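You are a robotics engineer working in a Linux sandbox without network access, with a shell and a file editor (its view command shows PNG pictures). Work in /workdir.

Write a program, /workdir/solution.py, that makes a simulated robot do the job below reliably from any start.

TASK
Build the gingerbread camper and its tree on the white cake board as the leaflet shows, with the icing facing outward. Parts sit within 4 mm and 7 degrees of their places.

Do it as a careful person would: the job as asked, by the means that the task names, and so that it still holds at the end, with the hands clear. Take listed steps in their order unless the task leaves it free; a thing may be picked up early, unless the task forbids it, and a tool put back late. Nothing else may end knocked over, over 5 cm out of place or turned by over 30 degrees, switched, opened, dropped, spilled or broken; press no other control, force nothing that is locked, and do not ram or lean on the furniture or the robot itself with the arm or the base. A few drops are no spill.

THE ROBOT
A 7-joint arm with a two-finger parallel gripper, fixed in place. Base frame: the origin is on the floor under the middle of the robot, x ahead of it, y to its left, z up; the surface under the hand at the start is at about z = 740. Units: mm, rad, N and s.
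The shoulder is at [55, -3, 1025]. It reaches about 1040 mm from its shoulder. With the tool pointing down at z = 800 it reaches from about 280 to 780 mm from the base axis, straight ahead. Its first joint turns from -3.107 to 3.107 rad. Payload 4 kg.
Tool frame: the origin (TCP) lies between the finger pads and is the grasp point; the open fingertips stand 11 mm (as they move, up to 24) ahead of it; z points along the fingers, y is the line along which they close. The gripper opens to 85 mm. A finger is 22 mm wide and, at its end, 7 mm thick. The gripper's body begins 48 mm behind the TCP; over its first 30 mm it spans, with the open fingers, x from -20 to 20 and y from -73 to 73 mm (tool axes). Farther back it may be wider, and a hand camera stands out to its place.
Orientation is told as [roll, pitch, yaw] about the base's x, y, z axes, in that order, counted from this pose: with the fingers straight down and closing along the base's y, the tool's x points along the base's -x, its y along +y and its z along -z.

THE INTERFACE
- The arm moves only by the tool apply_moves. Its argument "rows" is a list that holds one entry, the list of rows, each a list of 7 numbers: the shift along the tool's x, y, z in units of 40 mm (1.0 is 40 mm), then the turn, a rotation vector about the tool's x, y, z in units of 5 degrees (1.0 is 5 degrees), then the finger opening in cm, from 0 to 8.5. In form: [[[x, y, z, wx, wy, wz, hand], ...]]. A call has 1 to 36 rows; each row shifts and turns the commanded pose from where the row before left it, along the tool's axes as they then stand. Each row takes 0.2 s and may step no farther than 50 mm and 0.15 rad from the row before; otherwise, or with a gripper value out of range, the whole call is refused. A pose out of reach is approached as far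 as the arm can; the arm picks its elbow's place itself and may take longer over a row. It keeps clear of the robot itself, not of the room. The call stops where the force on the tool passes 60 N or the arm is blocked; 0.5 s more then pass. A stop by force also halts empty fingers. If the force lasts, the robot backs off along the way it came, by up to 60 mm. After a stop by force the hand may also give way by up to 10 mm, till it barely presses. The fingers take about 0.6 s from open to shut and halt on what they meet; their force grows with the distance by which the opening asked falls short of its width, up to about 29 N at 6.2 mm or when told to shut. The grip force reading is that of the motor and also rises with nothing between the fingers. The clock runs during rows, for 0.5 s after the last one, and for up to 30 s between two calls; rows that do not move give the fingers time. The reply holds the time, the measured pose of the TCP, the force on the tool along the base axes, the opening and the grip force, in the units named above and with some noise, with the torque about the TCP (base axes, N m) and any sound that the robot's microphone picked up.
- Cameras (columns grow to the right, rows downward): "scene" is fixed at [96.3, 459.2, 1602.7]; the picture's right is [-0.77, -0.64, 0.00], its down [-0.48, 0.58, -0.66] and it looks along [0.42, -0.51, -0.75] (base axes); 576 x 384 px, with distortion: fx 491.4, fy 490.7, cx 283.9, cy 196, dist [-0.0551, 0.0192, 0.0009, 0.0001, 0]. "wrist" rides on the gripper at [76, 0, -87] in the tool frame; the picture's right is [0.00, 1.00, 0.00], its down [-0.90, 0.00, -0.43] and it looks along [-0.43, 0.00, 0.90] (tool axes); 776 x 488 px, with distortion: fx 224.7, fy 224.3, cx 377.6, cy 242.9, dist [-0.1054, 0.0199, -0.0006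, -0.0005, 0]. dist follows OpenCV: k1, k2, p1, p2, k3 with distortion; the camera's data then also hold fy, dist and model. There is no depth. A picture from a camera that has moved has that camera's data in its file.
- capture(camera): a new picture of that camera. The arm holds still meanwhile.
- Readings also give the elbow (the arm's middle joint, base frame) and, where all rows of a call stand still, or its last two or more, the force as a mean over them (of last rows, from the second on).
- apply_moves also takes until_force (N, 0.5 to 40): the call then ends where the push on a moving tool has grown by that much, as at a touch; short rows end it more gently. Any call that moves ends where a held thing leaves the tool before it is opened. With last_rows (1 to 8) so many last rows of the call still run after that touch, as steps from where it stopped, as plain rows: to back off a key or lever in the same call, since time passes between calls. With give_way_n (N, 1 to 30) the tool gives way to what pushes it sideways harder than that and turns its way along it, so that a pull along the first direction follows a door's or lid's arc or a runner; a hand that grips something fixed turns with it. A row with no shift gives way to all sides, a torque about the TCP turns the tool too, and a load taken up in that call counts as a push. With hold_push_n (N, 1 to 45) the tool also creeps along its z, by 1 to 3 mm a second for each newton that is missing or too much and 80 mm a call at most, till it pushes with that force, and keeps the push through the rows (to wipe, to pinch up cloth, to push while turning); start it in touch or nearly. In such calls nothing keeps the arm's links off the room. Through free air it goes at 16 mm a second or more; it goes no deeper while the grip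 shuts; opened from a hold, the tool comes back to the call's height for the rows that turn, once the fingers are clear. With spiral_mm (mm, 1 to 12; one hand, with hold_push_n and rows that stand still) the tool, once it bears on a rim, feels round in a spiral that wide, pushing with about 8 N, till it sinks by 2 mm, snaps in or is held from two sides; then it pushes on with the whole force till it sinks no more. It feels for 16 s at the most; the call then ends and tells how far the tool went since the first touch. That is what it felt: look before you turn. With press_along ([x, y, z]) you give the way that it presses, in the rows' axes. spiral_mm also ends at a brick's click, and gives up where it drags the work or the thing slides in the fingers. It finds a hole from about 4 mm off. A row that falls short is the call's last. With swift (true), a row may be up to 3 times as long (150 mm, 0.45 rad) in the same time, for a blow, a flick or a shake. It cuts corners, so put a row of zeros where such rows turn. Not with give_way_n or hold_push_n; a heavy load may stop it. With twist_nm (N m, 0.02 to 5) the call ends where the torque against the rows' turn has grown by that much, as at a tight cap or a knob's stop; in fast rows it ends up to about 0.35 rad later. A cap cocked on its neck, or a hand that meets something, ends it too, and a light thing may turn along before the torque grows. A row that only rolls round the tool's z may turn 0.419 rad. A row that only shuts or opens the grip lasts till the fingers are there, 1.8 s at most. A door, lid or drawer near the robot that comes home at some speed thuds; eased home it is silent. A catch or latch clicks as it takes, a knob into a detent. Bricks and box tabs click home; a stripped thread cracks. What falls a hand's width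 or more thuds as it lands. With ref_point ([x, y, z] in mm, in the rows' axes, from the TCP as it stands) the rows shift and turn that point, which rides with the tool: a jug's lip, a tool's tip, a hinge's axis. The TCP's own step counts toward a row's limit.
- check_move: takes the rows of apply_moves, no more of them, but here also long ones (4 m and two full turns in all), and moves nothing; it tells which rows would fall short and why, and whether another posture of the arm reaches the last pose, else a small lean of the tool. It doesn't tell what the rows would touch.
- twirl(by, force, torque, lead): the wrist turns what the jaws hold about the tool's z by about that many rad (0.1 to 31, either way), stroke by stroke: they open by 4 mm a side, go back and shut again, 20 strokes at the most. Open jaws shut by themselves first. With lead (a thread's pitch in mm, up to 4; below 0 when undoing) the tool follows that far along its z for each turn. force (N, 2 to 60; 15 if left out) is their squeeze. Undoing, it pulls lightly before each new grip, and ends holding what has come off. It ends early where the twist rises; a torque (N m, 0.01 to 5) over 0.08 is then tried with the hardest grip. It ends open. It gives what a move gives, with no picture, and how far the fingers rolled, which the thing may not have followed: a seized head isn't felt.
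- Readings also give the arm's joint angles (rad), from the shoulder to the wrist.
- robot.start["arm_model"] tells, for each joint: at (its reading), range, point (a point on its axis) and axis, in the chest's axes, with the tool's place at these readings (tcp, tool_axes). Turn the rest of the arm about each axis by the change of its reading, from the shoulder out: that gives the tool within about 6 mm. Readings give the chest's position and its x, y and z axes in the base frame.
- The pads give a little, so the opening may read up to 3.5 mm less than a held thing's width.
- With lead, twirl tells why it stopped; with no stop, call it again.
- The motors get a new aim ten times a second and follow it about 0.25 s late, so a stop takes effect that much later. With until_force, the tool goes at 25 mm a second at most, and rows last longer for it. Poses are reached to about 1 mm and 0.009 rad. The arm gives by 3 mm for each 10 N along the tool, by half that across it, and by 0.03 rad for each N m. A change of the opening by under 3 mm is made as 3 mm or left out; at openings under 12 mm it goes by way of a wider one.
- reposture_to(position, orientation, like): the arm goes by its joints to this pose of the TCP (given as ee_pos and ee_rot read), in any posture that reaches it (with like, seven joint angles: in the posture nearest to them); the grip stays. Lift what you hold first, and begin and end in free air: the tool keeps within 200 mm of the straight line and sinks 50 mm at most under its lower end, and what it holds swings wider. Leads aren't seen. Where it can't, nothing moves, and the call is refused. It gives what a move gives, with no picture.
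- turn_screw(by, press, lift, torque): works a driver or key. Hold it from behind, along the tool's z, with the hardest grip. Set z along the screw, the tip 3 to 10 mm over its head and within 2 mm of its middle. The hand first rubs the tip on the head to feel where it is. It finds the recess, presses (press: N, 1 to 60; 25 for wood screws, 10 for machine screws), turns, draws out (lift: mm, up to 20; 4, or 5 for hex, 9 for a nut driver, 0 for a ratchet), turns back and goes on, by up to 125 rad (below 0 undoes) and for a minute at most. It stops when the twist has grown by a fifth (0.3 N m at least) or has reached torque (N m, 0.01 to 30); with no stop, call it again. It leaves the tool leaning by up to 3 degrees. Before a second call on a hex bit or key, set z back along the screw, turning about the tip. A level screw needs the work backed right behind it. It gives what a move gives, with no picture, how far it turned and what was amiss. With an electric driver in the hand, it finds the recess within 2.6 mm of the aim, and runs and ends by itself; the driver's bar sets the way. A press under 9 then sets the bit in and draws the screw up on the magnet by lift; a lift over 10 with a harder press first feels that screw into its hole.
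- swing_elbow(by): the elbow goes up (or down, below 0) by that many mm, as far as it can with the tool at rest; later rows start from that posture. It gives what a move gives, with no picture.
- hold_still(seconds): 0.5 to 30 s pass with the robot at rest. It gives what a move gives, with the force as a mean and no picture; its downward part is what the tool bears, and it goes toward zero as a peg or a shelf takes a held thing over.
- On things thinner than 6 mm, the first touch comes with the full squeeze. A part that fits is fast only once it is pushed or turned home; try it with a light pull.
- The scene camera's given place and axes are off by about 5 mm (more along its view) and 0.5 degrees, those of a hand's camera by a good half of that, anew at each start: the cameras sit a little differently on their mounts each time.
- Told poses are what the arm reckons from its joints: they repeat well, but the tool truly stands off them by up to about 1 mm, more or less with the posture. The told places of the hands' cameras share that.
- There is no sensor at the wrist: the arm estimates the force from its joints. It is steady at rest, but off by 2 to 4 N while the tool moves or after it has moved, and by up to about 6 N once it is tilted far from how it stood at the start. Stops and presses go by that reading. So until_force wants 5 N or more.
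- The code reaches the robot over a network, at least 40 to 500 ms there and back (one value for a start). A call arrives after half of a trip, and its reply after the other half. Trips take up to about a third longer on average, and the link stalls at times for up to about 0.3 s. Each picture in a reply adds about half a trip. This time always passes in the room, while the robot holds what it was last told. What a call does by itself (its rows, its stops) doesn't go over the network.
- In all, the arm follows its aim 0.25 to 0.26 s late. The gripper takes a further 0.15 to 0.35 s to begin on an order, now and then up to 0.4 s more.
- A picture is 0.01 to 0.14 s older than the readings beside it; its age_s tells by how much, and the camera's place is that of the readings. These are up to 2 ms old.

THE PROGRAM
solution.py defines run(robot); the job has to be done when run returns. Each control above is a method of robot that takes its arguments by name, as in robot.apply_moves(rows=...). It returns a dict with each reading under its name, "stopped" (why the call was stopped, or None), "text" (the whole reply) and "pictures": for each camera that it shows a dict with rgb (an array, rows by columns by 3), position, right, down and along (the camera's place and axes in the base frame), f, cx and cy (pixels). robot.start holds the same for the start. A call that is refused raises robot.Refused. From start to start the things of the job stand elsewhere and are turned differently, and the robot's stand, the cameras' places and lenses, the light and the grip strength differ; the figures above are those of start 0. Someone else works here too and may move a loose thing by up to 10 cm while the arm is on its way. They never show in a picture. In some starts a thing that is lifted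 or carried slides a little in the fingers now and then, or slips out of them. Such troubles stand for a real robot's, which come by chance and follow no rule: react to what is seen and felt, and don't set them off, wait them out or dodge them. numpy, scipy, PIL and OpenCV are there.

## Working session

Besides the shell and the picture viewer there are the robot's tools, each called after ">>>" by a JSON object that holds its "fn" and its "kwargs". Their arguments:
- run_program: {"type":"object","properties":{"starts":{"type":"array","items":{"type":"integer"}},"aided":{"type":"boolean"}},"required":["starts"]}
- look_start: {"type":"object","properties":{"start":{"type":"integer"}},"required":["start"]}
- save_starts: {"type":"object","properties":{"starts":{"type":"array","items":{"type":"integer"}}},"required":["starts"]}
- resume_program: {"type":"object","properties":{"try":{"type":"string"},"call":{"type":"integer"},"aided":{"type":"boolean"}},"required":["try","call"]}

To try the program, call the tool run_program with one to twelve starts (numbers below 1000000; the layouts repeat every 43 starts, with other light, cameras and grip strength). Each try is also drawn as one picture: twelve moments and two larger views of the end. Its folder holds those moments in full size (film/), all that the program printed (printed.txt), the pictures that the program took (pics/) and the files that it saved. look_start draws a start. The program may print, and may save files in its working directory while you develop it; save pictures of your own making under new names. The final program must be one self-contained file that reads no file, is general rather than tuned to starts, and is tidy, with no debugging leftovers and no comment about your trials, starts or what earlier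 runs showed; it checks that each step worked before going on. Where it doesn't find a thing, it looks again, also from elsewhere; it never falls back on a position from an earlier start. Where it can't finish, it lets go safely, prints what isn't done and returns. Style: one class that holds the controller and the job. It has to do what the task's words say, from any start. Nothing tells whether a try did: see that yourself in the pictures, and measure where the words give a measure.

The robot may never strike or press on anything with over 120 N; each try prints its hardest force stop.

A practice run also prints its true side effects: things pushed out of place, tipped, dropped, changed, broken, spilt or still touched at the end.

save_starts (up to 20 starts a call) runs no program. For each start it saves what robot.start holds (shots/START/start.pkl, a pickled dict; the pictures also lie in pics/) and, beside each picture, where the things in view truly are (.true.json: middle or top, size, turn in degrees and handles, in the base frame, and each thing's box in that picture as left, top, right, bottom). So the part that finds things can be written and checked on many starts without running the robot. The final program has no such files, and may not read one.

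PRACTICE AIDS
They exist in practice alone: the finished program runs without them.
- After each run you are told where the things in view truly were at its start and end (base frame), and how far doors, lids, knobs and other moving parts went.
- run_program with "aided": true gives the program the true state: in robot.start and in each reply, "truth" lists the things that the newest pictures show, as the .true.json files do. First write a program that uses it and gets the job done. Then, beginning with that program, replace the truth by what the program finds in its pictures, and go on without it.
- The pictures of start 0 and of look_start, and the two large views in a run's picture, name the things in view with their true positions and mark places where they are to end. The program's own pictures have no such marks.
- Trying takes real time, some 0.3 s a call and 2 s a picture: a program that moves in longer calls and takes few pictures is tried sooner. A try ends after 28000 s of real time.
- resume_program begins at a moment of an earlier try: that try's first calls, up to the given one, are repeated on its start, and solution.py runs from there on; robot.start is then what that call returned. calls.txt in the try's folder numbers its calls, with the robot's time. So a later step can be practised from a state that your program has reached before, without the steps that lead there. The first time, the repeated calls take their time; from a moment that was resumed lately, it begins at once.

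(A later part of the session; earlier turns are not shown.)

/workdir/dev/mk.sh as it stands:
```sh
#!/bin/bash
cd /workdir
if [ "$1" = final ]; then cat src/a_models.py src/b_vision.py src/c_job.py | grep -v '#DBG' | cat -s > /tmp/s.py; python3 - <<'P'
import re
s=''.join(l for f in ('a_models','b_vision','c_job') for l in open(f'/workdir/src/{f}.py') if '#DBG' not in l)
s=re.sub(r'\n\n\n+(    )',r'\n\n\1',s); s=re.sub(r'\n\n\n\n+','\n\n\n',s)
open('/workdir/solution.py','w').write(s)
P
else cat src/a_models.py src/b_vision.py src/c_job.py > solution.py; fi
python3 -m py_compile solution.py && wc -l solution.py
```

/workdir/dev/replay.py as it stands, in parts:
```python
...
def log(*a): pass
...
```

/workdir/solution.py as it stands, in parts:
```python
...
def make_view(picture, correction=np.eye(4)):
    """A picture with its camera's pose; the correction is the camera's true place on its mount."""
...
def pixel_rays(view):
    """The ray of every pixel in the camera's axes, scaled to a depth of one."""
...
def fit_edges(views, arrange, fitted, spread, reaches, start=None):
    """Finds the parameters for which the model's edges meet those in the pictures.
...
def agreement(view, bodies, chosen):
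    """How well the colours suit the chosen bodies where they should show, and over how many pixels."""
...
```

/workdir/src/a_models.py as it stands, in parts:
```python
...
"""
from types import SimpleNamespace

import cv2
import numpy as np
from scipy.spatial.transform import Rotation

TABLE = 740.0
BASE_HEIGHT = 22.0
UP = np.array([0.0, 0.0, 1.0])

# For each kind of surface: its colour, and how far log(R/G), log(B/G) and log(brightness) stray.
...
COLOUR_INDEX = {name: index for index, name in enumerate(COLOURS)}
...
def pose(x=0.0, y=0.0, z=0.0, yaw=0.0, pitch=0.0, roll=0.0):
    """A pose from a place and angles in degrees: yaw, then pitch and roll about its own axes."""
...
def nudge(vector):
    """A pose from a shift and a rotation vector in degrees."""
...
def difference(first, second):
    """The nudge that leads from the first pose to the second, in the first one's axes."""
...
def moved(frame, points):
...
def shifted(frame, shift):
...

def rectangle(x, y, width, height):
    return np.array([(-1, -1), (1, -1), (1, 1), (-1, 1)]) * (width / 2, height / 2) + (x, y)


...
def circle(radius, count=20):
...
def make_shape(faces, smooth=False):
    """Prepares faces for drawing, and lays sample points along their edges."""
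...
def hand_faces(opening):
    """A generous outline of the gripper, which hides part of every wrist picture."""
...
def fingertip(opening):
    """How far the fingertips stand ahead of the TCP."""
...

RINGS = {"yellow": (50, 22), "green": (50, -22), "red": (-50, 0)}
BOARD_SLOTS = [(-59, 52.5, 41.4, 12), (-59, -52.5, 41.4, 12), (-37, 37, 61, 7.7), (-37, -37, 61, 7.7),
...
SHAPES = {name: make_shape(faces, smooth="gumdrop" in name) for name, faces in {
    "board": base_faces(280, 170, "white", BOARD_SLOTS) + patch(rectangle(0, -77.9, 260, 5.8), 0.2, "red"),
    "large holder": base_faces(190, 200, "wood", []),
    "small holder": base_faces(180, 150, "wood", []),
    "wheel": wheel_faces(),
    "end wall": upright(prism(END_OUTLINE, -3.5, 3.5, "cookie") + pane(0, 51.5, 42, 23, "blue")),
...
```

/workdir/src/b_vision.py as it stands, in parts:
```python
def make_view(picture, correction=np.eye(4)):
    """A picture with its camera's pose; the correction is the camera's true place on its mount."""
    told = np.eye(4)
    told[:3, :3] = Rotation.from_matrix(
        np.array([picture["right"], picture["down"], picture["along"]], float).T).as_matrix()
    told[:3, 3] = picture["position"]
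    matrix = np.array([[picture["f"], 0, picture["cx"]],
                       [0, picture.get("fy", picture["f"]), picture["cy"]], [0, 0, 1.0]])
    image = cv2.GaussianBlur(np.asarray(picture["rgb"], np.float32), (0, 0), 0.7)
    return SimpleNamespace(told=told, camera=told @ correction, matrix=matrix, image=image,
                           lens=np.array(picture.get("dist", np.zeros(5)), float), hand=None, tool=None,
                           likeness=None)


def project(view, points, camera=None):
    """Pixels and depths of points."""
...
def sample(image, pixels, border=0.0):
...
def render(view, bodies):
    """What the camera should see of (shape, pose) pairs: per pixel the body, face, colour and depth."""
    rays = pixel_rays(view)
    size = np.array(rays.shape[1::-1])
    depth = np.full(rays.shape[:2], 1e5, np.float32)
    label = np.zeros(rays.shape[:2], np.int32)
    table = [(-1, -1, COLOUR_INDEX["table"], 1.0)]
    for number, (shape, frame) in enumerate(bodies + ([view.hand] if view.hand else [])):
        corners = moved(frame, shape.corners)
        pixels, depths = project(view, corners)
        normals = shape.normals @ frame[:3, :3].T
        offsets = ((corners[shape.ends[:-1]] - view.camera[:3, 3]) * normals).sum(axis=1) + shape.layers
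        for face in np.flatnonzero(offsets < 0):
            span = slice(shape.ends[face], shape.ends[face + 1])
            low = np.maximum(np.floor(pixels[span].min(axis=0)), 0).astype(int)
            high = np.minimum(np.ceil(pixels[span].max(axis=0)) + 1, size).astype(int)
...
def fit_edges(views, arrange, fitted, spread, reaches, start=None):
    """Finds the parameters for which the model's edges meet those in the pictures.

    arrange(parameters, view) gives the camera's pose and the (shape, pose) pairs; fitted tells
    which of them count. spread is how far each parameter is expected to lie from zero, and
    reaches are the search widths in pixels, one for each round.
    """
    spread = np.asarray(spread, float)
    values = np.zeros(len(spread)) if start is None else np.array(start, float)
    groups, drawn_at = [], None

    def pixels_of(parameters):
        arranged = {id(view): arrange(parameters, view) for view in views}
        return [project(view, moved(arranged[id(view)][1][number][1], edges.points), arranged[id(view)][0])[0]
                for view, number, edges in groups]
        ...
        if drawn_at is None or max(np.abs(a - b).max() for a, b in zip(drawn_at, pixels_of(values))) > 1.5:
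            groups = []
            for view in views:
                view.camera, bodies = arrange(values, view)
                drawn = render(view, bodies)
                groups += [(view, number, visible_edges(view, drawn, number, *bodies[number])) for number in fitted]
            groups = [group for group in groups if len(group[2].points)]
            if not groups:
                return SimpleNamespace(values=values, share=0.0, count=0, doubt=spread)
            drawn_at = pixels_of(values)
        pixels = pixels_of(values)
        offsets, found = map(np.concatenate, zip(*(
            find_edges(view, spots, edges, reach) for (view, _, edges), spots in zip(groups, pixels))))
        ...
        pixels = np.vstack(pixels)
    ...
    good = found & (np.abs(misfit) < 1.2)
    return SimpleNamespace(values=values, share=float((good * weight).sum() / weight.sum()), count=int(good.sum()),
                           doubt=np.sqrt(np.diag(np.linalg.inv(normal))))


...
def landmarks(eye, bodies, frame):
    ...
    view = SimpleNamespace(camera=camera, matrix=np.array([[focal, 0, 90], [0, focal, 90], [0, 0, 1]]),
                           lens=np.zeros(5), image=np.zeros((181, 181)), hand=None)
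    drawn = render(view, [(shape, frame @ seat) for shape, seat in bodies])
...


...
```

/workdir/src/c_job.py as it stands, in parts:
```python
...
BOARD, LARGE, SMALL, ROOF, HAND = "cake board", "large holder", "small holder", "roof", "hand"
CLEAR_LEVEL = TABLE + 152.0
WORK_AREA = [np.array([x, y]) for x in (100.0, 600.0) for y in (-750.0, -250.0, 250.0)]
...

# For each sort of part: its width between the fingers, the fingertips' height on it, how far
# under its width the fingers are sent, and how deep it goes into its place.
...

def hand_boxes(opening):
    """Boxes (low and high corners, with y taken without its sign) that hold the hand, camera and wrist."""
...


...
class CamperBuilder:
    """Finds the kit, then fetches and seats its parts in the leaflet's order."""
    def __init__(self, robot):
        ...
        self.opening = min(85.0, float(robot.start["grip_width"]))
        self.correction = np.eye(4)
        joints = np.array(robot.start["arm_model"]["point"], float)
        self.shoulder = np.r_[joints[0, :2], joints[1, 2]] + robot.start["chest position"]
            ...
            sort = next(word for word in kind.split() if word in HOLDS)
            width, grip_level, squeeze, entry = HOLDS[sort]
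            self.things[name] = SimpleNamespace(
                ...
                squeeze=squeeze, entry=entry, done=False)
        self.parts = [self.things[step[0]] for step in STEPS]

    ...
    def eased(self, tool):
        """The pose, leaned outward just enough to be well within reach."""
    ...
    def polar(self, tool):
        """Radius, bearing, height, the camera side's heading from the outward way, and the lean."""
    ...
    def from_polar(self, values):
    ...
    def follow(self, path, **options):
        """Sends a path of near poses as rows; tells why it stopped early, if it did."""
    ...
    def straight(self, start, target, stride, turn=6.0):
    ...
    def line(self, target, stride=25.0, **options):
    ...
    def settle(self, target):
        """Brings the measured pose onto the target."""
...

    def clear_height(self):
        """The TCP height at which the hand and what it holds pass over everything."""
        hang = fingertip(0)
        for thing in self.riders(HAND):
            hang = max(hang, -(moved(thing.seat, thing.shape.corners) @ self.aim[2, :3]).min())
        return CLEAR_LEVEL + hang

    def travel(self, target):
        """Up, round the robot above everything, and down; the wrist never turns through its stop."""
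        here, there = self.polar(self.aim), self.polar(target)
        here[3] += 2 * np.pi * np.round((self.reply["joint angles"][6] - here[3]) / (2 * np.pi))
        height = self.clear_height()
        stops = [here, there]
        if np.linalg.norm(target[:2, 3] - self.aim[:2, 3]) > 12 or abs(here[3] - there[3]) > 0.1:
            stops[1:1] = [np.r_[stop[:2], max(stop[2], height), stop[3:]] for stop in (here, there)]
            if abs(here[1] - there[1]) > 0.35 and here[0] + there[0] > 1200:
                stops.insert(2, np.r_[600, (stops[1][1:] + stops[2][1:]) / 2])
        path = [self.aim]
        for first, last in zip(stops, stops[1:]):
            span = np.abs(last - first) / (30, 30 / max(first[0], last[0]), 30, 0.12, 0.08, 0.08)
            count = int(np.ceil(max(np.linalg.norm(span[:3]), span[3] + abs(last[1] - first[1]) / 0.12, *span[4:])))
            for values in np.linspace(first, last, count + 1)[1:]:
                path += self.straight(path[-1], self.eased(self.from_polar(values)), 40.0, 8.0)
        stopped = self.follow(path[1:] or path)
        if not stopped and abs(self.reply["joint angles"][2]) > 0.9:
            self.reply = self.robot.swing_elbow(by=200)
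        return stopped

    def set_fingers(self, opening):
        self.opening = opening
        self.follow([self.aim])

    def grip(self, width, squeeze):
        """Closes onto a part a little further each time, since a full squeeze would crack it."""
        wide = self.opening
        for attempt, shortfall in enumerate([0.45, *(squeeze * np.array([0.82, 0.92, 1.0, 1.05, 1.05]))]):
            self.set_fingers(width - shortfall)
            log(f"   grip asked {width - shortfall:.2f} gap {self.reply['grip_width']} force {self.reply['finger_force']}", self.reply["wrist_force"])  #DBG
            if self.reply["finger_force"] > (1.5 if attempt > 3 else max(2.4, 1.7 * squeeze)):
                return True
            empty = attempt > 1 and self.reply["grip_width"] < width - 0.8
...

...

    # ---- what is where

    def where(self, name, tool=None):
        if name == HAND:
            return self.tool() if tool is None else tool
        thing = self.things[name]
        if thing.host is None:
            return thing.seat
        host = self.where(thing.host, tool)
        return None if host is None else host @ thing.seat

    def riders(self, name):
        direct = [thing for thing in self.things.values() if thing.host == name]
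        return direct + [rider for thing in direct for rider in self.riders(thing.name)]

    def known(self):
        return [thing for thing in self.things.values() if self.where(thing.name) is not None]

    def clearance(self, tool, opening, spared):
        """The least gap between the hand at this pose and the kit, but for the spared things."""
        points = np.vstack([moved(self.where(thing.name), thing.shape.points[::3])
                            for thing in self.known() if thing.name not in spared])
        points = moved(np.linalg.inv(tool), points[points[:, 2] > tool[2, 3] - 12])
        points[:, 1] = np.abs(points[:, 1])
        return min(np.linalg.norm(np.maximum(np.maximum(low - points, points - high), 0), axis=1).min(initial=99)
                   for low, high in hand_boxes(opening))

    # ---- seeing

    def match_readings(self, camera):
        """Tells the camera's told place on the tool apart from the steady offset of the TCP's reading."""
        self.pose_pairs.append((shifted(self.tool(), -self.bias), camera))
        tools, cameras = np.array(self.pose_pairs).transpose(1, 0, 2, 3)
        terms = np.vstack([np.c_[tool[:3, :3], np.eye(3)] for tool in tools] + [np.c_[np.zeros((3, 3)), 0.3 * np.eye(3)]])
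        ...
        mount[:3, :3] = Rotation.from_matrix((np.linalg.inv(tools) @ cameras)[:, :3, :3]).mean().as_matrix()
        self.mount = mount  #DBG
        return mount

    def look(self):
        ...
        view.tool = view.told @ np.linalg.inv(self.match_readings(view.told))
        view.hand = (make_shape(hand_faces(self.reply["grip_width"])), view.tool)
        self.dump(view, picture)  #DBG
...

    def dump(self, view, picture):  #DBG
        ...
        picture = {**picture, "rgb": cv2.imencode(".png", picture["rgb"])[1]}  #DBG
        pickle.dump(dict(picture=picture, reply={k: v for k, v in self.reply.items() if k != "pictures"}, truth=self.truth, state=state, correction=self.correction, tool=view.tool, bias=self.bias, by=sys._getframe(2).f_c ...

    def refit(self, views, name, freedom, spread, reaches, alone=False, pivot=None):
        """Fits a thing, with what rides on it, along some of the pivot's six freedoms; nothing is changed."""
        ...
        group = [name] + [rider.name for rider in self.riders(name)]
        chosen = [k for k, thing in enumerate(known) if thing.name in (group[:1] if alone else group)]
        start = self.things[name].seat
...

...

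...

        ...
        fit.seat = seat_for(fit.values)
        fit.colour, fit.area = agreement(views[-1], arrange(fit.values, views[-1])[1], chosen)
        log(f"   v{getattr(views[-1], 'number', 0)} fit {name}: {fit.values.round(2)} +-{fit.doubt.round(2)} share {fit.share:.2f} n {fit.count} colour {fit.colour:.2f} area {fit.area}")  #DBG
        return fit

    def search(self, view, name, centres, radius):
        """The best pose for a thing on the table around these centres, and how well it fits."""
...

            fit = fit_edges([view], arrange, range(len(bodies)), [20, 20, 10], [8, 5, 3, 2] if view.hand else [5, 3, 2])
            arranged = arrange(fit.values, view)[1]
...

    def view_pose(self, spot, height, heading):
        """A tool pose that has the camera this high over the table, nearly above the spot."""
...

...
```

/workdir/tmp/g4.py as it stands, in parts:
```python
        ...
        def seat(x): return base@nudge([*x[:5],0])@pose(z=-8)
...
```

```bash
cd /workdir; grep -h calibration runs/02[56]_*/log.txt runs/034_*/log.txt | awk '{print $NF}' | sort -n | head -3; cp src/b_vision.py dev/b_vision_v2.py
python3 - <<'P'
import re
p='/workdir/src/b_vision.py'; s=open(p).read()
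s=s.replace('''lens=np.array(picture.get("dist", np.zeros(5)), float), hand=None, tool=None,
                           likeness=None)''','''lens=np.array(picture.get("dist", np.zeros(5)), float), blinds=[], tool=None,
                           likeness=None)''')
s=s.replace('''enumerate(bodies + ([view.hand] if view.hand else [])):''','''enumerate(bodies + view.blinds):''')
s=s.replace('''image=np.zeros((181, 181)), hand=None)''','''image=np.zeros((181, 181)), blinds=[])''')
s=s.replace('''    reaches are the search widths in pixels, one for each round.
''','''    reaches are the search widths in pixels, one for each round. The result's share is the part
    of the edges that were met, and least_share that part for the worst supported freedom.
''')
s=s.replace('''return SimpleNamespace(values=values, share=0.0, count=0, doubt=spread)''','''return SimpleNamespace(values=values, share=0.0, least_share=0.0, count=0, doubt=spread)''')
s=s.replace('''    return SimpleNamespace(values=values, share=float((good * weight).sum() / weight.sum()), count=int(good.sum()),
                           doubt=np.sqrt(np.diag(np.linalg.inv(normal))))
''','''    met, expected = (slopes.T @ (slopes * each[:, None]) + np.eye(len(values)) for each in (good * weight, weight))
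    return SimpleNamespace(values=values, share=float((good * weight).sum() / weight.sum()), count=int(good.sum()),
                           least_share=eigh(met, expected)[0][0], doubt=np.sqrt(np.diag(np.linalg.inv(normal))))
''')
s+='''

def silhouette(view, colour, centre):
    """How far the blob of this colour round a gumdrop's centre reaches in each of the WAYS, in pixels."""
    pixel, depth = project(view, centre)
    grid = np.stack(np.meshgrid(*[np.linspace(-22, 22, 89)] * 2), axis=-1)
    pixels, radii = pixel + grid * view.matrix[0, 0] / depth, np.linalg.norm(grid, axis=-1)
    rgb = sample(view.image, pixels) + 1
    suits = sample(likeness(view)[COLOUR_INDEX[colour]], pixels) * (radii < 12)
    if suits.max() < 0.5:
        return None
    core = np.median(rgb[suits > 0.6 * suits.max()], axis=0)
    strange = np.linalg.norm(rgb / np.linalg.norm(rgb, axis=-1, keepdims=True) - core / np.linalg.norm(core), axis=-1)
    mask = (strange < 0.5 * np.percentile(strange[radii > 16], 30)) & (rgb.sum(axis=-1) > 0.4 * core.sum())
    labels = cv2.connectedComponents(cv2.morphologyEx(mask.astype(np.uint8), cv2.MORPH_OPEN, np.ones((5, 5))))[1]
    blob = (labels > 0) & (labels == np.bincount(labels[radii < 6]).argmax())
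    return (pixels[blob] @ WAYS.T).max(axis=0) if 600 < blob.sum() < 2400 else None


def fit_silhouettes(blobs, shape, centre, floor):
    """The pose of a gumdrop that stands, leans or lies on this level, from (view, silhouette) pairs, and the misfit."""
    points = np.unique(shape.corners, axis=0) - GUMDROP_MIDDLE * UP

    def misfits(values, start):
        frame = start @ nudge([*values[:5], 0])
        shown = np.maximum(moved(frame, points), (-np.inf, -np.inf, floor))
        gaps = [(project(view, shown)[0] @ WAYS.T).max(axis=0) + values[5] - blob for view, blob in blobs]
        return np.r_[np.concatenate(gaps), 3 * values[5], 30 * min(0, frame[2, 2] + 0.4)]

    starts = [pose(*centre)] + [pose(*centre, yaw, tilt) for tilt in (45, 95) for yaw in range(0, 360, 60)]
    fits = [least_squares(misfits, np.zeros(6), args=(start,), loss="soft_l1", f_scale=0.7,
                          x_scale=[1, 1, 1, 6, 6, 1], max_nfev=30) for start in starts]
    best = int(np.argmin([fit.cost for fit in fits]))
    log("   silhouettes", len(blobs), sorted({(round(f.cost / len(blobs), 1), *(s @ nudge([*f.x[:5], 0]))[:3, 2].round(1).tolist()) for f, s in zip(fits, starts)})[:4])  #DBG
    return starts[best] @ nudge([*fits[best].x[:5], 0]), np.abs(fits[best].fun).mean()
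'''
open(p,'w').write(s)
p='/workdir/src/a_models.py'; s=open(p).read()
s=s.replace('''import numpy as np
from scipy''','''import numpy as np
from scipy.linalg import eigh
from scipy.optimize import least_squares
from scipy''')
s=s.replace('''BASE_HEIGHT = 22.0
''','''BASE_HEIGHT = 22.0
GUMDROP_MIDDLE = 8.0
''')
s=s.replace('''RINGS = {''','''WAYS = circle(1, 24)
RINGS = {''')
s=s.replace('''def rectangle(''','''def tilt_of(frame):
    """The angle between a pose's z and the upright, in degrees."""
    return np.degrees(np.arccos(np.clip(frame[2, 2], -1, 1)))


def bearing_of(vector):
    return np.degrees(np.arctan2(vector[1], vector[0]))


def rectangle(''')
open(p,'w').write(s)
P
sed -i 's/v.hand=(make_shape(hand_faces(b.reply\[.grip_width.\])), v.tool)/v.blinds=[(make_shape(hand_faces(b.reply["grip_width"])), v.tool)]/' dev/replay.py; grep -n blinds dev/replay.py
```

```text
0.9933949801849405
0.9940139674093781
0.9956375838926175
15:    v.blinds=[(make_shape(hand_faces(b.reply["grip_width"])), v.tool)]; v.number=n
```

```bash
cd /workdir; python3 - <<'P'
p='/workdir/src/c_job.py'; s=open(p).read()
def rep(a,b,cnt=1):
    global s
    assert s.count(a)>=1,a
    s=s.replace(a,b,cnt)
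def between(a,b,new):
    global s
    i=s.index(a); j=s.index(b,i) if b else len(s)
    s=s[:i]+new+s[j:]

between('# For each sort of part:','def hand_boxes','''# For each sort of part: its width between the fingers, the fingertips' height on it, how far at
# most under its width the fingers are sent, the grip force to reach, and how deep it goes into its place.
HOLDS = {"wheel": (44, -6, 1.3, 2.0, 13), "wall": (7, 43, 0.97, 2.2, 12), "side": (7, 59, 0.97, 2.2, 12),
         "roof": (26, 9.5, 2.2, 3.4, 9), "gumdrop": (16.4, 6.5, 0.85, 1.6, 4),
         "forked": (7, 42, 0.97, 2.0, 12), "pointed": (7, 74, 0.97, 2.0, 72)}

# The tops that a loose gumdrop may lie on: their height and half sizes.
TOPS = {ROOF: (7, (73, 50)), SMALL: (0, (90, 75)), LARGE: (0, (95, 100)), BOARD: (0, (140, 85))}


class Trouble(Exception):
    """Something that keeps the job from being finished."""


''' .replace('''class Trouble(Exception):
    """Something that keeps the job from being finished."""


''',''))

rep('''        self.correction = np.eye(4)
        joints''','''        self.correction, self.headroom = np.eye(4), 0.0
        joints''')
between('            width, grip_level, squeeze, entry = HOLDS[sort]','        self.parts =','''            width, grip_level, squeeze, firmness, entry = HOLDS[sort]
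            self.things[name] = SimpleNamespace(
                name=name, kind=kind, sort=sort, shape=SHAPES[kind], host=host, seat=seat, source=None,
                goal_host=goal_host, goals=[goal @ pose(yaw=turn) for turn in turns], width=width,
                grip_level=grip_level, squeeze=squeeze, firmness=firmness, entry=entry, done=False)
''')

between('    def clear_height(self):','    # ---- what is where','''    def clear_height(self):
        """The TCP height at which the hand and what it holds pass over everything."""
        hang = fingertip(0)
        for thing in self.riders(HAND):
            hang = max(hang, -(moved(thing.seat, thing.shape.corners) @ self.aim[2, :3]).min())
        return CLEAR_LEVEL + self.headroom + hang

    def swing(self, stops, **options):
        """Goes on through these polar poses, round the robot rather than across it."""
        path = [self.aim]
        for first, last in zip(stops, stops[1:]):
            span = np.abs(last - first) / (30, 30 / max(first[0], last[0]), 30, 0.12, 0.08, 0.08)
            count = int(np.ceil(max(np.linalg.norm(span[:3]), span[3] + abs(last[1] - first[1]) / 0.12, *span[4:])))
            for values in np.linspace(first, last, count + 1)[1:]:
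                path += self.straight(path[-1], self.eased(self.from_polar(values)), 40.0, 8.0)
        return self.follow(path[1:] or path, **options)

    def travel(self, target):
        """Up, across above everything, and gently down; true if it arrived. The wrist never turns through its stop."""
        here, there = self.polar(self.aim), self.polar(target)
        here[3] += 2 * np.pi * np.round((self.reply["joint angles"][6] - here[3]) / (2 * np.pi))
        if np.linalg.norm(target[:2, 3] - self.aim[:2, 3]) > 12 or abs(here[3] - there[3]) > 0.1:
            stops = [here] + [np.r_[stop[:2], max(stop[2], self.clear_height()), stop[3:]] for stop in (here, there)]
            if abs(here[1] - there[1]) > 0.35 and here[0] + there[0] > 1200:
                stops.insert(2, np.r_[600, (stops[1][1:] + stops[2][1:]) / 2])
            if self.swing(stops):
                self.headroom += 40
                if self.headroom > 80:
                    raise RuntimeError("something is in the arm's way")
                return False
            if abs(self.reply["joint angles"][2]) > 0.9:
                self.reply = self.robot.swing_elbow(by=200)
            here = stops[-1]
            if np.allclose(here, there):
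                return True
        lowering = there[2] < min(here[2], self.clear_height()) - 2
        return not self.swing([here, there], **({"until_force": 12} if lowering else {}))

    def rise(self):
        """Draws the hand straight up, clear of everything."""
        self.travel(shifted(self.aim, max(0.0, self.clear_height() - self.aim[2, 3]) * UP))

    def set_fingers(self, opening):
        self.opening = opening
        self.follow([self.aim])

    def grips_with(self, force):
        """Whether the fingers squeeze this hard; a reading close to it is averaged with further ones."""
        readings = [self.reply["finger_force"]]
        while len(readings) < 4 and abs(np.mean(readings) - force) < 0.7 / len(readings):
            self.reply = self.robot.hold_still(seconds=0.5)
            readings.append(self.reply["finger_force"])
        return np.mean(readings) > force

    def holding(self):
        return self.grips_with(0.6)

    def grip(self, part, width):
        """Closes onto a part a little further each time, since a full squeeze would crack or dent it."""
        wide, asked = self.opening, width - 0.45
        for attempt in range(12):
            self.set_fingers(asked)
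            gap = self.reply["grip_width"]
            log(f"   grip asked {asked:.2f} gap {gap} force {self.reply['finger_force']}", self.reply["wrist_force"])  #DBG
            if self.grips_with(part.firmness * max(0.68, 1 - 0.06 * attempt)):
                return True
            self.set_fingers(wide - 0.13 * (attempt % 4))
            # A gumdrop's width depends on where it is touched, so the fingers feel their way to it.
            felt = part.sort == "gumdrop"
            if attempt > 1 and gap < part.width - (3.0 if felt else 0.8):
                break
            asked = (gap if felt else width) - part.squeeze * min(1.0, 0.82 + 0.06 * attempt)
        return False

''')

between('    def where(self','    def riders','''    def where(self, name, tool=None):
        """The pose of a thing, of the hand, or of the table for no name; None while it is not known."""
        if name is None:
            return np.eye(4)
        if name == HAND:
            return self.tool() if tool is None else tool
        thing = self.things[name]
        host = self.where(thing.host, tool)
        return None if host is None or thing.seat is None else host @ thing.seat

    def put(self, part, host, frame):
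        part.host, part.seat = host, np.linalg.inv(self.where(host)) @ frame

    def ground_of(self, name):
        """The thing on the table that carries this one."""
        while name is not None and self.things[name].host is not None:
            name = self.things[name].host
        return name

    def level_of(self, name):
        """The height of a thing's top, or of the table for no name."""
        return TABLE if name is None else self.where(name)[2, 3] + TOPS[name][0]

    def support_under(self, origin, ray, height):
        """Where a ray passes this high over the first top under it, and the thing with that top."""
        for name in (*TOPS, None):
            point = origin + ray * (self.level_of(name) + height - origin[2]) / ray[2]
            if name is None or (np.abs(moved(np.linalg.inv(self.where(name)), point)[:2]) < TOPS[name][1]).all():
                return point, name

''')
rep('''        view.hand = (make_shape(hand_faces(self.reply["grip_width"])), view.tool)''','''        view.blinds = [(make_shape(hand_faces(self.reply["grip_width"])), view.tool)]''')
rep('''        self.mount = mount  #DBG
''','')
rep('''by=sys._getframe(2).f_code.co_name)''','''by=next(n for n in (sys._getframe(k).f_code.co_name for k in (2, 3)) if n != "look_from"))''')
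rep('''    def refit(self, views, name, freedom, spread, reaches, alone=False, pivot=None):''','''    def refit(self, views, name, freedom, spread, reaches, pivot=None):''')
rep('''in (group[:1] if alone else group)]''','''in group]''')
rep('''        fit.colour, fit.area = agreement(views[-1], arrange(fit.values, views[-1])[1], chosen)
''','''        colours, areas = np.array([agreement(view, arrange(fit.values, view)[1], chosen) for view in views]).T
        fit.colour = colours @ areas / max(1, areas.sum())
''')
rep('''share {fit.share:.2f} n {fit.count} colour {fit.colour:.2f} area {fit.area}")''','''share {fit.share:.2f} n {fit.count} colour {fit.colour:.2f} area {areas.sum():.0f} least {fit.least_share:.2f}")''')
rep('''        thing = self.things[name]
        bodies = [(thing.shape, np.eye(4))] + [(rider.shape, rider.seat) for rider in self.things.values()
                                               if rider.host == name]
''','''        bodies = [(self.things[name].shape, np.eye(4))]
        bodies += [(rider.shape, rider.seat) for rider in self.things.values() if rider.host == name]
        view = copy(view)
        view.blinds = view.blinds + [(held.shape, self.where(held.name, view.tool)) for held in self.riders(HAND)]
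''')
rep('''            fit = fit_edges([view], arrange, range(len(bodies)), [20, 20, 10], [8, 5, 3, 2] if view.hand else [5, 3, 2])''',
'''            reaches = [5, 3, 2] if view.tool is None else [8, 5, 3, 2]
            fit = fit_edges([view], arrange, range(len(bodies)), [20, 20, 10], reaches)''')

between('    def view_pose(self',None,'''    def heading_at(self, spot, turn):
        """The yaw of a tool over the spot whose camera side is turned this far from the outward way."""
        return bearing_of(spot[:2] - self.shoulder[:2]) + turn

    def look_from(self, spot, height, turn):
        """A picture with the camera this high over the table, nearly above the spot."""
        tool = pose(*spot[:2], TABLE + height, self.heading_at(spot, turn), roll=180) @ pose(-60, 0, 87)
        tool[2, 3] = max(tool[2, 3], self.clear_height() - fingertip(0) + (fingertip(0) if self.riders(HAND) else 0))
        for _ in range(3):
            if np.linalg.norm(tool[:2, 3] - self.shoulder[:2]) < 740:
                tool[:2, 3] += 0.5 * (spot[:2] - moved(self.eased(tool), [60, 0, -87])[:2])
        self.travel(self.eased(tool))
        return self.look()

    def find(self, name, hint=None):
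        """Finds a thing that stands on the table: near the hint, by the scene camera, then all over."""
        def spots():
            if hint is not None:
                yield hint[:2], 300, 90
            guess, merit = self.search(make_view(self.robot.capture(camera="scene")["pictures"]["scene"]),
                                       name, WORK_AREA, 260)
            if merit > 0.2:
                yield guess[:2, 3], 300, -90
                yield guess[:2, 3], 380, 90
            for bearing in np.radians([-45, -75, -15, 15, -100]):
                yield self.shoulder[:2] + 560 * np.array([np.cos(bearing), np.sin(bearing)]), 420, 90

        self.things[name].seat = None
        for spot, height, turn in spots():
            for _ in range(2):
                guess, merit = self.search(self.look_from(spot, height, turn), name, [spot], 0.7 * height)
                if merit < 0.3:
                    break
                if merit > 0.42 and np.linalg.norm(guess[:2, 3] - spot) < 110:
                    self.put(self.things[name], None, guess)
                    return
                spot, height = guess[:2, 3], 300
        raise RuntimeError(f"the {name} was not found")

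    def track(self, view, name):
        """Updates a thing, and all that it stands on, from a picture; false if one is not near its known place."""
        if name is None:
            return True
        if not self.track(view, self.things[name].host):
            return False
        fit = self.refit([view], name, [0, 1, 5], [10, 10, 5], [8, 5, 3, 2])
        if fit.share < 0.5 or fit.least_share < 0.2 or fit.colour < 0.4 or fit.count < 30:
            return False
        if fit.doubt.max() > 0.35:
            if np.abs(fit.values).max() > 3:
                return False
            fit = self.refit([view], name, [0, 1, 5], [0.5, 0.5, 0.2], [3, 2])
        self.things[name].seat = fit.seat
        return True

    def recheck(self, name):
        """Confirms where the thing on the table that carries this one stands, or finds it anew."""
        ground = self.ground_of(name)
        if ground is not None:
            spot = self.where(ground)[:2, 3]
            if not self.track(self.look_from(spot, 300, 90), ground):
                self.find(ground, spot)

    def sight(self, view, part):
        """Updates a part and what it stands on from a picture; false if it is not near its known place."""
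        if part.sort == "roof":
            return self.track(view, ROOF)
        if not self.track(view, part.host):
            return False
        if part.sort != "gumdrop" or tilt_of(part.seat) > 1:
            return self.refit([view], part.name, [0, 1], [1, 1], [3, 2]).colour > 0.45
        fit = self.refit([view], part.name, [0, 1], [3, 3], [6, 4, 3, 2])
        if fit.colour > 0.6:
            part.seat = fit.seat
        return fit.colour > 0.6

    def spot_gumdrop(self, view, part):
        """Looks for a gumdrop among the blobs of its colour; true if it was found."""
        suits = likeness(view)[COLOUR_INDEX[part.kind.split()[0]]]
        _, _, stats, centres = cv2.connectedComponentsWithStats((suits > 0.5).astype(np.uint8))
        eye, best = view.camera[:3, 3], (0.4, part.host, part.seat)
        for area, (column, row) in zip(stats[1:, cv2.CC_STAT_AREA], centres[1:].round().astype(int)):
            ray = view.camera[:3, :3] @ pixel_rays(view)[row, column]
            if area < 20 or ray[2] > -0.3:
                continue
            point, host = self.support_under(eye, ray, 10)
            if not 0.3 < area / (17 * view.matrix[0, 0] / ((point - eye) @ view.camera[:3, 2])) ** 2 < 2:
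                continue
            self.put(part, host, pose(*(point - 10 * UP)))
            fit = self.refit([view], part.name, [0, 1], [4, 4], [4, 3, 2])
            if fit.colour * (0.5 + 0.5 * fit.share) > best[0]:
                best = fit.colour * (0.5 + 0.5 * fit.share), host, fit.seat
        _, part.host, part.seat = best
        return best[0] > 0.4

    def survey(self, part):
        """Tells from slanting views all round how a gumdrop stands, leans or lies; false if they disagree."""
        centre, floor = moved(self.where(part.name), GUMDROP_MIDDLE * UP), self.level_of(part.host)
        blobs = []
        for turn in (135, 80, 25, -25, -80, -135):
            for height in range(100, 220, 20):
                tool = self.eased(pose(*centre, self.heading_at(centre, turn)) @ pose(0.9 * height, 0, height)
                                  @ pose(pitch=25, roll=180) @ pose(-76, 0, 87))
                if self.clearance(shifted(tool, -25 * UP), self.opening, []) > 10:
                    break
            self.travel(tool)
            view, bare = self.look(), self.where(part.name)
            others = [(thing.shape, self.where(thing.name)) for thing in self.known() if thing is not part]
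            shown = agreement(view, [(part.shape, bare)] + others, [0])[1]
            view.blinds = []
            blob = silhouette(view, part.kind.split()[0], centre)
            log("   survey", turn, height, shown, agreement(view, [(part.shape, bare)], [0])[1], blob is not None)  #DBG
            if blob is not None and shown > 0.95 * agreement(view, [(part.shape, bare)], [0])[1]:
                blobs.append((view, blob))
        if len(blobs) < 3:
            return False
        middle, misfit = fit_silhouettes(blobs, part.shape, centre, floor)
        log("   NOTE survey", middle[:3, 3].round(1), f"tilt {tilt_of(middle):.0f} toward {bearing_of(middle[:, 2]):.0f} misfit {misfit:.2f}")  #DBG
        if misfit > 1.2:
            return False
        if tilt_of(middle) < 7:
            self.put(part, part.host, pose(*middle[:2, 3], floor))
        else:
            self.put(part, part.host, pose(*middle[:3, 3], bearing_of(middle[:, 2]), tilt_of(middle))
                     @ pose(z=-GUMDROP_MIDDLE))
        return True

    def locate(self, part):
        """Looks for a part that is not where it was, from several places."""
        loose = part.sort == "gumdrop"
        self.recheck(part.host if loose else part.name)
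        last = self.where(part.name)[:2, 3]
        spots = [(last, 280, 90), (last, 280, -60), (last, 400, 0)]
        if loose:
            spots += [(self.where(name)[:2, 3], 400, turn) for name in (SMALL, BOARD, LARGE) for turn in (90, -90)]
        for spot in spots:
            view = self.look_from(*spot)
            if (self.spot_gumdrop(view, part) and self.survey(part)) if loose else self.sight(view, part):
                return
        if part.sort != "roof":
            raise RuntimeError(f"the {part.name} was not found")
        self.find(ROOF, last)

    def calibrate(self):
        """Finds the wrist camera's true place on its mount from views of the board at several turns."""
        board = self.things[BOARD]

        def arrange(values, view):
            return view.told @ nudge(values[:6]), [(board.shape, board.seat @ pose(*values[6:8], 0, values[8]))]

        for _ in range(3):
            views = [self.look_from(moved(board.seat, [along, 0, 0]), height, turn) for along, height, turn in
                     ((0, 270, 135), (-50, 240, 60), (40, 240, -10), (-40, 240, -75), (20, 260, -140))]
            fit = fit_edges(views, arrange, [0], [4, 4, 5, 0.5, 0.5, 0.5, 15, 15, 5], [16, 12, 8, 5, 3, 2, 2])
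            log("calibration", fit.values.round(2), fit.doubt.round(2), fit.share)  #DBG
            if fit.share > 0.9:
                self.correction, board.seat = nudge(fit.values[:6]), arrange(fit.values, views[0])[1][0][1]
                return
            self.find(BOARD, board.seat[:2, 3])
        raise RuntimeError("the wrist camera could not be calibrated on the board")

    # ---- planning

    def awkwardness(self, part, tool, rise):
        """A cost for working on the part with the tool at this pose and up to rise above it."""
        stretch = max(self.stretch(tool), self.stretch(shifted(tool, rise * UP)))
        cramp = max(0, -400 - self.stretch(tool))
        gap = self.clearance(tool, part.width + 14, [part.name])
        turn = abs(self.polar(tool)[3])
        return (0.3 * cramp + 5 * max(0, cramp - 50) + 0.5 * max(0, stretch + 16) + 20 * max(0, stretch + 5)
                + 3 * max(0, 6 - gap) + 30 * (gap < 1) + 0.2 * turn + 40 * max(0, turn - 2.5))

    def plan(self, part, host, goals):
        """The cheapest way to take an upright part to one of these goals on the host."""
        roof = part.sort == "roof"
        headings = {"roof": (0, 180, 90, 270), "wheel": (90, 270), "gumdrop": range(0, 360, 30)}.get(part.sort, (0, 180))
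        pitches = {"roof": (0, 10, 20, 30, 38, 46, 54), "wheel": (0, 10, 20, 30), "gumdrop": (0,)}.get(part.sort, (0, 10, 20, 30))
        start, ways = self.where(part.name), []
        for heading, pitch in product(headings, pitches):
            dip, lengthwise = 11 * np.sin(np.radians(pitch)), roof and heading % 180 != 0
            grasp = (pose(yaw=heading) @ pose(dip * roof, 0, part.grip_level + dip)
                     @ pose(pitch=-pitch, roll=180) @ pose(z=-fingertip(part.width)))
            taking, lean = min((self.awkwardness(part, start @ grasp @ pose(roll=lean), 18) + 1.5 * abs(lean), lean)
                               for lean in (0, -1.5, 1.5))
            putting, choice = min((self.awkwardness(part, self.where(host) @ goal @ grasp, 25), choice)
                                  for choice, goal in enumerate(goals))
            ways.append(SimpleNamespace(cost=taking + putting + pitch / 8 + lengthwise, host=host, goal=goals[choice],
                                        grasp=grasp, lean=lean, width=part.width + 8 * lengthwise))
            ways[-1].note = f"heading {heading} pitch {pitch} lean {lean} goal {choice}"  #DBG
        return min(ways, key=lambda way: way.cost)

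    def plan_righting(self, part):
        """A way to set a fallen gumdrop on its waiting place, so near upright that it rights itself there."""
        start = self.where(part.name)
        centre, tilt = moved(start, GUMDROP_MIDDLE * UP), tilt_of(start)
        room = centre[2] - self.level_of(part.host) - (5 if part.host == ROOF else 1.5)
        ways = []
        for sense, first in product((1, -1), range(-15, 56, 5)):
            # The tool's pitch when it takes and when it puts, and how far a fingertip's corner then dips.
            pitches = np.array([first, np.clip(first + sense * tilt, -15, 55)])
            sines, cosines = np.sin(np.radians(pitches)), np.cos(np.radians(pitches))
            ahead = 5 * np.sign(pitches.sum())
            dips = 11 * np.abs(sines) - ahead * sines
            cover = min(5.0, (room - dips[0]) / cosines[0])
            tool = (pose(*centre, bearing_of(sense * start[:, 2])) @ pose(pitch=-first, roll=180)
                    @ pose(ahead, 0, cover - fingertip(part.width)))
            grasp, left = np.linalg.inv(start) @ tool, tilt - np.ptp(pitches)
            height = max(GUMDROP_MIDDLE * np.cos(np.radians(left)) + 9 * np.sin(np.radians(left)),
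                         cover * cosines[1] + dips[1]) + 1
            goals = [part.home @ pose(z=height, yaw=turn, pitch=left) @ pose(z=-GUMDROP_MIDDLE) for turn in range(0, 360, 30)]
            putting, choice = min((self.awkwardness(part, self.where(SMALL) @ goal @ grasp, 25), choice)
                                  for choice, goal in enumerate(goals))
            cost = (self.awkwardness(part, tool, 18) + putting + left / 4 + 2 * max(0, left - 30)
                    + 10 * max(0, 3.5 - cover) + np.abs(pitches).sum() / 20)
            ways.append(SimpleNamespace(cost=cost, host=SMALL, goal=goals[choice], grasp=grasp, lean=0, width=18.4))
            ways[-1].note = f"NOTE righting sense {sense} pitches {pitches} cover {cover:.1f} left {left:.0f} height {height:.1f}"  #DBG
        return min(ways, key=lambda way: way.cost)

    def next_way(self, part):
        """Straight to its place, unless a gumdrop has to be stood up or a far roof gripped anew on the holder."""
        if part.sort == "gumdrop" and tilt_of(part.seat) > 1:
            return self.plan_righting(part)
        way = self.plan(part, part.goal_host, part.goals)
        if part.sort == "roof" and part.host is None and way.cost > 5:
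            return self.plan(part, LARGE, [pose(yaw=turn) for turn in range(0, 360, 20)])
        return way

    # ---- the job

    def rise_of(self, part):
        """How far the hand rises from its grasp until the fingertips are well over the part."""
        return part.shape.corners[:, 2].max() - part.grip_level + 22

    def way_down(self, target, rises):
        """The heights over a target at which the hand stops to look, beginning above everything."""
        clear = self.clear_height() - target[2, 3]
        return [clear, *rises] if clear > rises[0] + 20 else rises

    def reach_for(self, part, way):
        """Brings the open fingers round a part; false if it has moved or something was in the way."""
        self.opening = way.width + 14
        planned = self.where(part.name)
        for rise in self.way_down(planned @ way.grasp, [self.rise_of(part)]):
            if not (self.travel(self.eased(shifted(planned @ way.grasp, rise * UP))) and self.sight(self.look(), part)
                    and np.abs(difference(planned, self.where(part.name))).max() < 2.5):
                return False
        target = self.where(part.name) @ way.grasp @ pose(roll=way.lean)
        if self.line(shifted(target, 18 * UP), 6.0, until_force=10) or self.line(target, 4.0, until_force=10):
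            return False
        self.settle(target)
        fit = self.refit([self.look()], part.name, [0, 1], [2, 2], [5, 3, 2])
        aside = (np.linalg.inv(way.grasp[:3, :3]) @ np.r_[fit.values, 0])[1]
        if fit.colour < 0.4 or abs(aside) > 2.5:
            return False
        if abs(aside) > 0.8:
            self.settle(target @ pose(y=aside))
        return True

    def pick(self, part, way):
        """Takes a part and lifts it a little; false if it was not there or did not come along."""
        if self.reach_for(part, way) and self.grip(part, way.width):
            miss = difference(self.tool(), self.where(part.name) @ way.grasp @ pose(roll=way.lean))
            log("   closed", self.reply["grip_width"], self.reply["finger_force"], self.reply["wrist_force"], miss.round(2))  #DBG
            part.source = part.host, part.seat
            part.host, part.seat = HAND, nudge(miss * (1, 0, 1, 0, 0, 0)) @ np.linalg.inv(way.grasp)
            self.line(shifted(self.aim, 18 * UP), 3.0)
            log("   lifted", self.reply["grip_width"], self.reply["finger_force"], self.reply["wrist_force"])  #DBG
            if part.sort == "roof":
                self.measure_roof(self.look())
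            if self.still_held(part):
                return True
        self.line(self.eased(shifted(self.aim, self.rise_of(part) * UP)), 8.0)
        return False

    def still_held(self, part):
        """Whether the part is still between the fingers; if not, it will be looked for where it was taken."""
        if not self.holding():
            log("   LOST")  #DBG
            part.host, part.seat = part.source
            self.set_fingers(self.opening + 14)
        return part.host == HAND

    def measure_roof(self, view):
        """Updates how the roof hangs in the fingers."""
        fit = self.refit([view], ROOF, [0, 1, 2, 4, 5], [3, 0.5, 3, 4, 0.5], [8, 5, 3, 2], pivot=pose(z=15))
        if fit.share > 0.6:
            self.things[ROOF].seat = fit.seat

    def carry(self, part, host, goal):
        """Brings the held part just over its goal; false if it slipped out or the goal has moved."""
        # A side wall comes down a little outside, so that it does not brush the end walls.
        side = part.sort == "side"
        goal = goal @ pose(y=-2.5 * side)
        for rise in self.way_down(self.where(host) @ goal @ np.linalg.inv(part.seat),
                                  [90 if side else part.entry + 25, part.entry + 4]):
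            planned = self.where(host) @ goal
            arrived = self.travel(shifted(planned @ np.linalg.inv(part.seat), rise * UP))
            view = self.look()
            if not self.still_held(part):
                return False
            if part.sort == "roof":
                self.measure_roof(view)
            if not (self.track(view, host) and arrived and np.abs(difference(planned, self.where(host) @ goal)).max() < 2.5):
                self.recheck(host)
                return False
        return True

    def insert(self, part, target):
        """Lowers the held part into its place; false if it stuck on the way."""
        above = shifted(target, (part.entry + 3) * UP)
        self.line(above, 2.0)
        self.settle(above)
        def feel(tag):  #DBG
            self.reply = self.robot.hold_still(seconds=0.5); log("   feel", part.sort, tag, self.reply["wrist_force"], (self.tool()[:3, 3] - target[:3, 3]).round(1))  #DBG
        feel("above")  #DBG
        if part.entry > 8: self.line(shifted(target, (part.entry if part.entry < 20 else 36) * UP + 1), 1.5, until_force=12) if False else None  #DBG
        if part.entry > 8: self.line(shifted(target, (3 if part.entry < 20 else 27) * UP), 1.5, until_force=12); feel("half")  #DBG
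        stopped = self.line(target, 1.5, until_force=12)
        feel("down")  #DBG
        if stopped and self.tool()[2, 3] > target[2, 3] + part.entry / 2:
            self.line(above, 3.0)
            return False
        if not stopped:
            self.settle(target)
        return True

    def place(self, part, host, goal):
        """Seats the held part and lets go of it; false if it has to be tried again."""
        if not self.carry(part, host, goal):
            return False
        target = self.where(host) @ goal @ np.linalg.inv(part.seat)
        if not self.insert(part, target):
            return False
        log("   seated", (self.tool()[:3, 3] - target[:3, 3]).round(2), self.reply["wrist_force"], self.reply["grip_width"], self.reply["finger_force"])  #DBG
        self.set_fingers(self.reply["grip_width"] + 14)
        part.host, part.seat = host, goal
        self.line(self.eased(shifted(target, self.rise_of(part) * UP)), 8.0)
        return True

    def at_goal(self, part):
        if part.host != part.goal_host:
            return False
        if part.sort == "gumdrop":
            return tilt_of(part.seat) < 1 and np.linalg.norm(part.seat[:3, 3] - part.goals[0][:3, 3]) < 3
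        errors = np.array([difference(goal, part.seat) for goal in part.goals]).reshape(-1, 2, 3)
        return (np.linalg.norm(errors, axis=2) < (4, 6)).all(axis=1).any()

    def inspect(self, part):
        """Whether a part that was let go sits in its place; if not, where it is instead is noted."""
        view = self.look()
        if part.sort == "gumdrop":
            fit = self.refit([view], part.name, [0, 1], [3, 3], [6, 4, 3, 2])
            if not (self.at_goal(part) and fit.colour > 0.6 and fit.share > 0.7 and np.linalg.norm(fit.values) < 2):
                self.locate(part)
            return self.at_goal(part)
        fit = self.refit([view], part.name, range(6), [3] * 6, [6, 4, 3, 2])
        if fit.colour < 0.45 or fit.share < 0.6 or np.abs(fit.values).max() > 3:
            log("   NOTE second look")  #DBG
            self.recheck(part.host)
            views = [self.look_from(self.where(part.name)[:2, 3], 300, turn) for turn in (90, 0, -90)]
            fit = self.refit(views, part.name, range(6), [5] * 6, [10, 6, 4, 3, 2])
            if fit.colour < 0.4 or fit.share < 0.45:
                raise RuntimeError(f"the {part.name} does not stand where it was put")
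            seat, part.seat = part.seat, fit.seat
            if self.at_goal(part):
                part.seat = seat
        return self.at_goal(part)

    def install(self, part):
        """Takes one step of the leaflet, and tries again until the part is seen in its place."""
        for _ in range(10):
            if part.host != HAND:
                way = self.next_way(part)
                log(f"   plan {part.name}: cost {way.cost:.1f} {way.host} {way.note}")  #DBG
                if not self.pick(part, way):
                    log("   PICK FAILED")  #DBG
                    self.locate(part)
                    continue
            if self.place(part, way.host, way.goal):
                if self.inspect(part):
                    part.done = True
                    return
            elif part.host != HAND:
                self.locate(part)
        raise RuntimeError(f"the {part.name} could not be seated")

    def review(self):
        """Looks the finished work over from three sides, and notes what is no longer in its place."""
        self.recheck(BOARD)
        views = [self.look_from(self.where(BOARD)[:2, 3], 330, turn) for turn in (120, 0, -120)]
        for part in self.parts:
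            fit = self.refit(views, part.name, [0, 1, 2], [2, 2, 2], [4, 3, 2])

    def let_go(self):
        """Puts a held part back, or else sets it down gently, and takes the hand out of the way."""
        for part in self.riders(HAND):
            with suppress(RuntimeError):
                self.place(part, *part.source)
            if part.host == HAND:
                hang = self.clear_height() - CLEAR_LEVEL - self.headroom
                self.line(shifted(self.aim, (TABLE + hang - self.aim[2, 3]) * UP), 2.0, until_force=6)
                self.set_fingers(self.opening + 14)
                part.host, part.seat = None, None
        self.rise()

    def find_kit(self):
        scene = make_view(self.robot.start["pictures"]["scene"])
        for name in (BOARD, LARGE, SMALL, ROOF):
            guess, merit = self.search(scene, name, WORK_AREA, 260)
            self.find(name, guess[:2, 3] if merit > 0.2 else None)
            if name == BOARD:
                self.calibrate()

    def build(self):
        try:
            self.find_kit()
            for part in self.parts:
                log("STEP", part.name, self.reply["t"])  #DBG
                self.install(part)
            log("STEP review 0")  #DBG
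            self.review()
        except (RuntimeError, self.robot.Refused) as trouble:
            log("GAVE UP", trouble)  #DBG
            print(f"Stopped: {trouble}.")
            with suppress(RuntimeError, self.robot.Refused):
                self.let_go()
        missing = [part.name for part in self.parts if not part.done]
        print(f"Not done: {', '.join(missing)}." if missing else "The camper and its tree are built.")


def run(robot):
    CamperBuilder(robot).build()
''')
rep('''        if part.entry > 8: self.line(shifted(target, (part.entry if part.entry < 20 else 36) * UP + 1), 1.5, until_force=12) if False else None  #DBG
''','')
rep('''host=host, seat=seat, source=None,''','''host=host, seat=seat, home=seat, source=None,''')
rep('''        tool[2, 3] = max(tool[2, 3], self.clear_height() - fingertip(0) + (fingertip(0) if self.riders(HAND) else 0))
''','''        if self.riders(HAND):
            tool[2, 3] = max(tool[2, 3], self.clear_height())
''')
open(p,'w').write(s)
p='/workdir/src/a_models.py'; s=open(p).read()
s=s.replace('from types import','from contextlib import suppress\nfrom copy import copy\nfrom itertools import product\nfrom types import')
open(p,'w').write(s)
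P
dev/mk.sh; python3 -m pyflakes solution.py 2>&1 | head; sed -n 60,75p runs/025_start17/calls.txt | cut -c1-160
```

```text
1333 solution.py
python3.13: No module named pyflakes
60 113.8 s capture
61 120.2 s apply_moves
62 120.3 s capture
63 121.8 s apply_moves
64 121.9 s capture
65 123.2 s apply_moves
66 124.0 s apply_moves
67 124.9 s apply_moves
68 125.7 s apply_moves
69 128.6 s apply_moves
70 129.4 s apply_moves
71 130.2 s apply_moves
72 131.1 s apply_moves
73 131.2 s capture
74 132.9 s apply_moves
75 134.9 s apply_moves
```

>>> {"fn": "run_program", "kwargs": {"starts": [17,45], "aided": true}}

```text
start 17: the program ran to its end; ended at 639 s after 409 calls; force stops 0; side effects: none; picture: runs/035_start17/film.png
truly, at the start (base frame, mm): slotted cake board middle [435.0, -393.0, 751.0], turned -29.0 degrees; door side cookie middle [609.0, -222.0, 801.0], turned -124.0 degrees; window side cookie middle [671.0, -264.0, 801.0], turned 56.0 degrees; end wall cookie middle [760.0, -266.0, 793.0], turned -124.0 degrees; chocolate wheel cookie middle [212.0, -517.0, 771.0], turned -145.0 degrees; end wall cookie middle [706.0, -346.0, 793.0], turned -124.0 degrees; chocolate wheel cookie middle [136.0, -569.0, 771.0], turned -145.0 degrees; roof cookie middle [363.0, -644.0, 751.0], turned 67.0 degrees; red gumdrop middle [103.0, -537.0, 772.0], turned -145.0 degrees; green gumdrop middle [194.0, -475.0, 772.0], turned -145.0 degrees; yellow gumdrop middle [148.0, -506.0, 772.0], turned -145.0 degrees; forked tree cookie middle [243.0, -562.0, 792.0], turned -145.0 degrees; pointed tree cookie middle [167.0, -614.0, 796.0], turned -145.0 degrees; small cookie holder middle [180.0, -551.0, 751.0], turned -145.0 degrees
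truly, at the end (base frame, mm): slotted cake board middle [435.0, -393.0, 751.0], turned -29.0 degrees; door side cookie middle [385.0, -408.0, 801.0], turned -28.0 degrees; window side cookie middle [421.0, -343.0, 801.0], turned 151.0 degrees; chocolate wheel cookie middle [408.0, -318.0, 771.0], turned 152.0 degrees; chocolate wheel cookie middle [358.0, -411.0, 771.0], turned 151.0 degrees; roof cookie middle [404.0, -377.0, 855.0], turned -29.0 degrees; red gumdrop middle [361.0, -354.0, 861.0], turned -119.0 degrees; green gumdrop middle [437.0, -421.0, 861.0], turned -119.0 degrees; yellow gumdrop middle [458.0, -382.0, 861.0], turned -119.0 degrees; forked tree cookie middle [517.0, -438.0, 792.0], turned -29.0 degrees; pointed tree cookie middle [517.0, -438.0, 809.0], turned -119.0 degrees; large cookie holder middle [671.0, -264.0, 751.0], turned -124.0 degrees; leaflet middle [606.0, -668.0, 873.0], turned -135.0 degrees; small cookie holder middle [180.0, -551.0, 751.0], turned -145.0 degrees
The camper and its tree are built.

start 45: the program ran to its end; ended at 676 s after 453 calls; force stops 0; side effects: none; picture: runs/035_start45/film.png
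truly, at the start (base frame, mm): slotted cake board middle [521.0, -448.0, 751.0], turned -143.0 degrees; door side cookie middle [608.0, -79.0, 801.0], turned -140.0 degrees; window side cookie middle [656.0, -137.0, 801.0], turned 40.0 degrees; end wall cookie middle [742.0, -163.0, 793.0], turned -140.0 degrees; chocolate wheel cookie middle [277.0, -545.0, 771.0], turned -127.0 degrees; end wall cookie middle [668.0, -225.0, 793.0], turned -140.0 degrees; chocolate wheel cookie middle [221.0, -619.0, 771.0], turned -127.0 degrees; roof cookie middle [375.0, -306.0, 751.0], turned -174.0 degrees; red gumdrop middle [180.0, -599.0, 772.0], turned -127.0 degrees; green gumdrop middle [246.0, -511.0, 772.0], turned -127.0 degrees; yellow gumdrop middle [213.0, -555.0, 772.0], turned -127.0 degrees; forked tree cookie middle [321.0, -578.0, 792.0], turned -127.0 degrees; pointed tree cookie middle [265.0, -652.0, 796.0], turned -127.0 degrees; small cookie holder middle [257.0, -588.0, 751.0], turned -127.0 degrees
truly, at the end (base frame, mm): slotted cake board middle [521.0, -448.0, 751.0], turned -143.0 degrees; door side cookie middle [528.0, -396.0, 801.0], turned -143.0 degrees; window side cookie middle [572.0, -456.0, 801.0], turned 37.0 degrees; roof cookie middle [550.0, -426.0, 855.0], turned -143.0 degrees; red gumdrop middle [591.0, -397.0, 861.0], turned -83.0 degrees; green gumdrop middle [497.0, -440.0, 861.0], turned -113.0 degrees; yellow gumdrop middle [524.0, -475.0, 861.0], turned -114.0 degrees; forked tree cookie middle [447.0, -504.0, 792.0], turned 37.0 degrees; pointed tree cookie middle [447.0, -504.0, 809.0], turned -53.0 degrees; leaflet middle [700.0, -650.0, 873.0], turned -128.0 degrees; large cookie holder middle [656.0, -137.0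, 751.0], turned -140.0 degrees; small cookie holder middle [257.0, -588.0, 751.0], turned -127.0 degrees
The camper and its tree are built.
```

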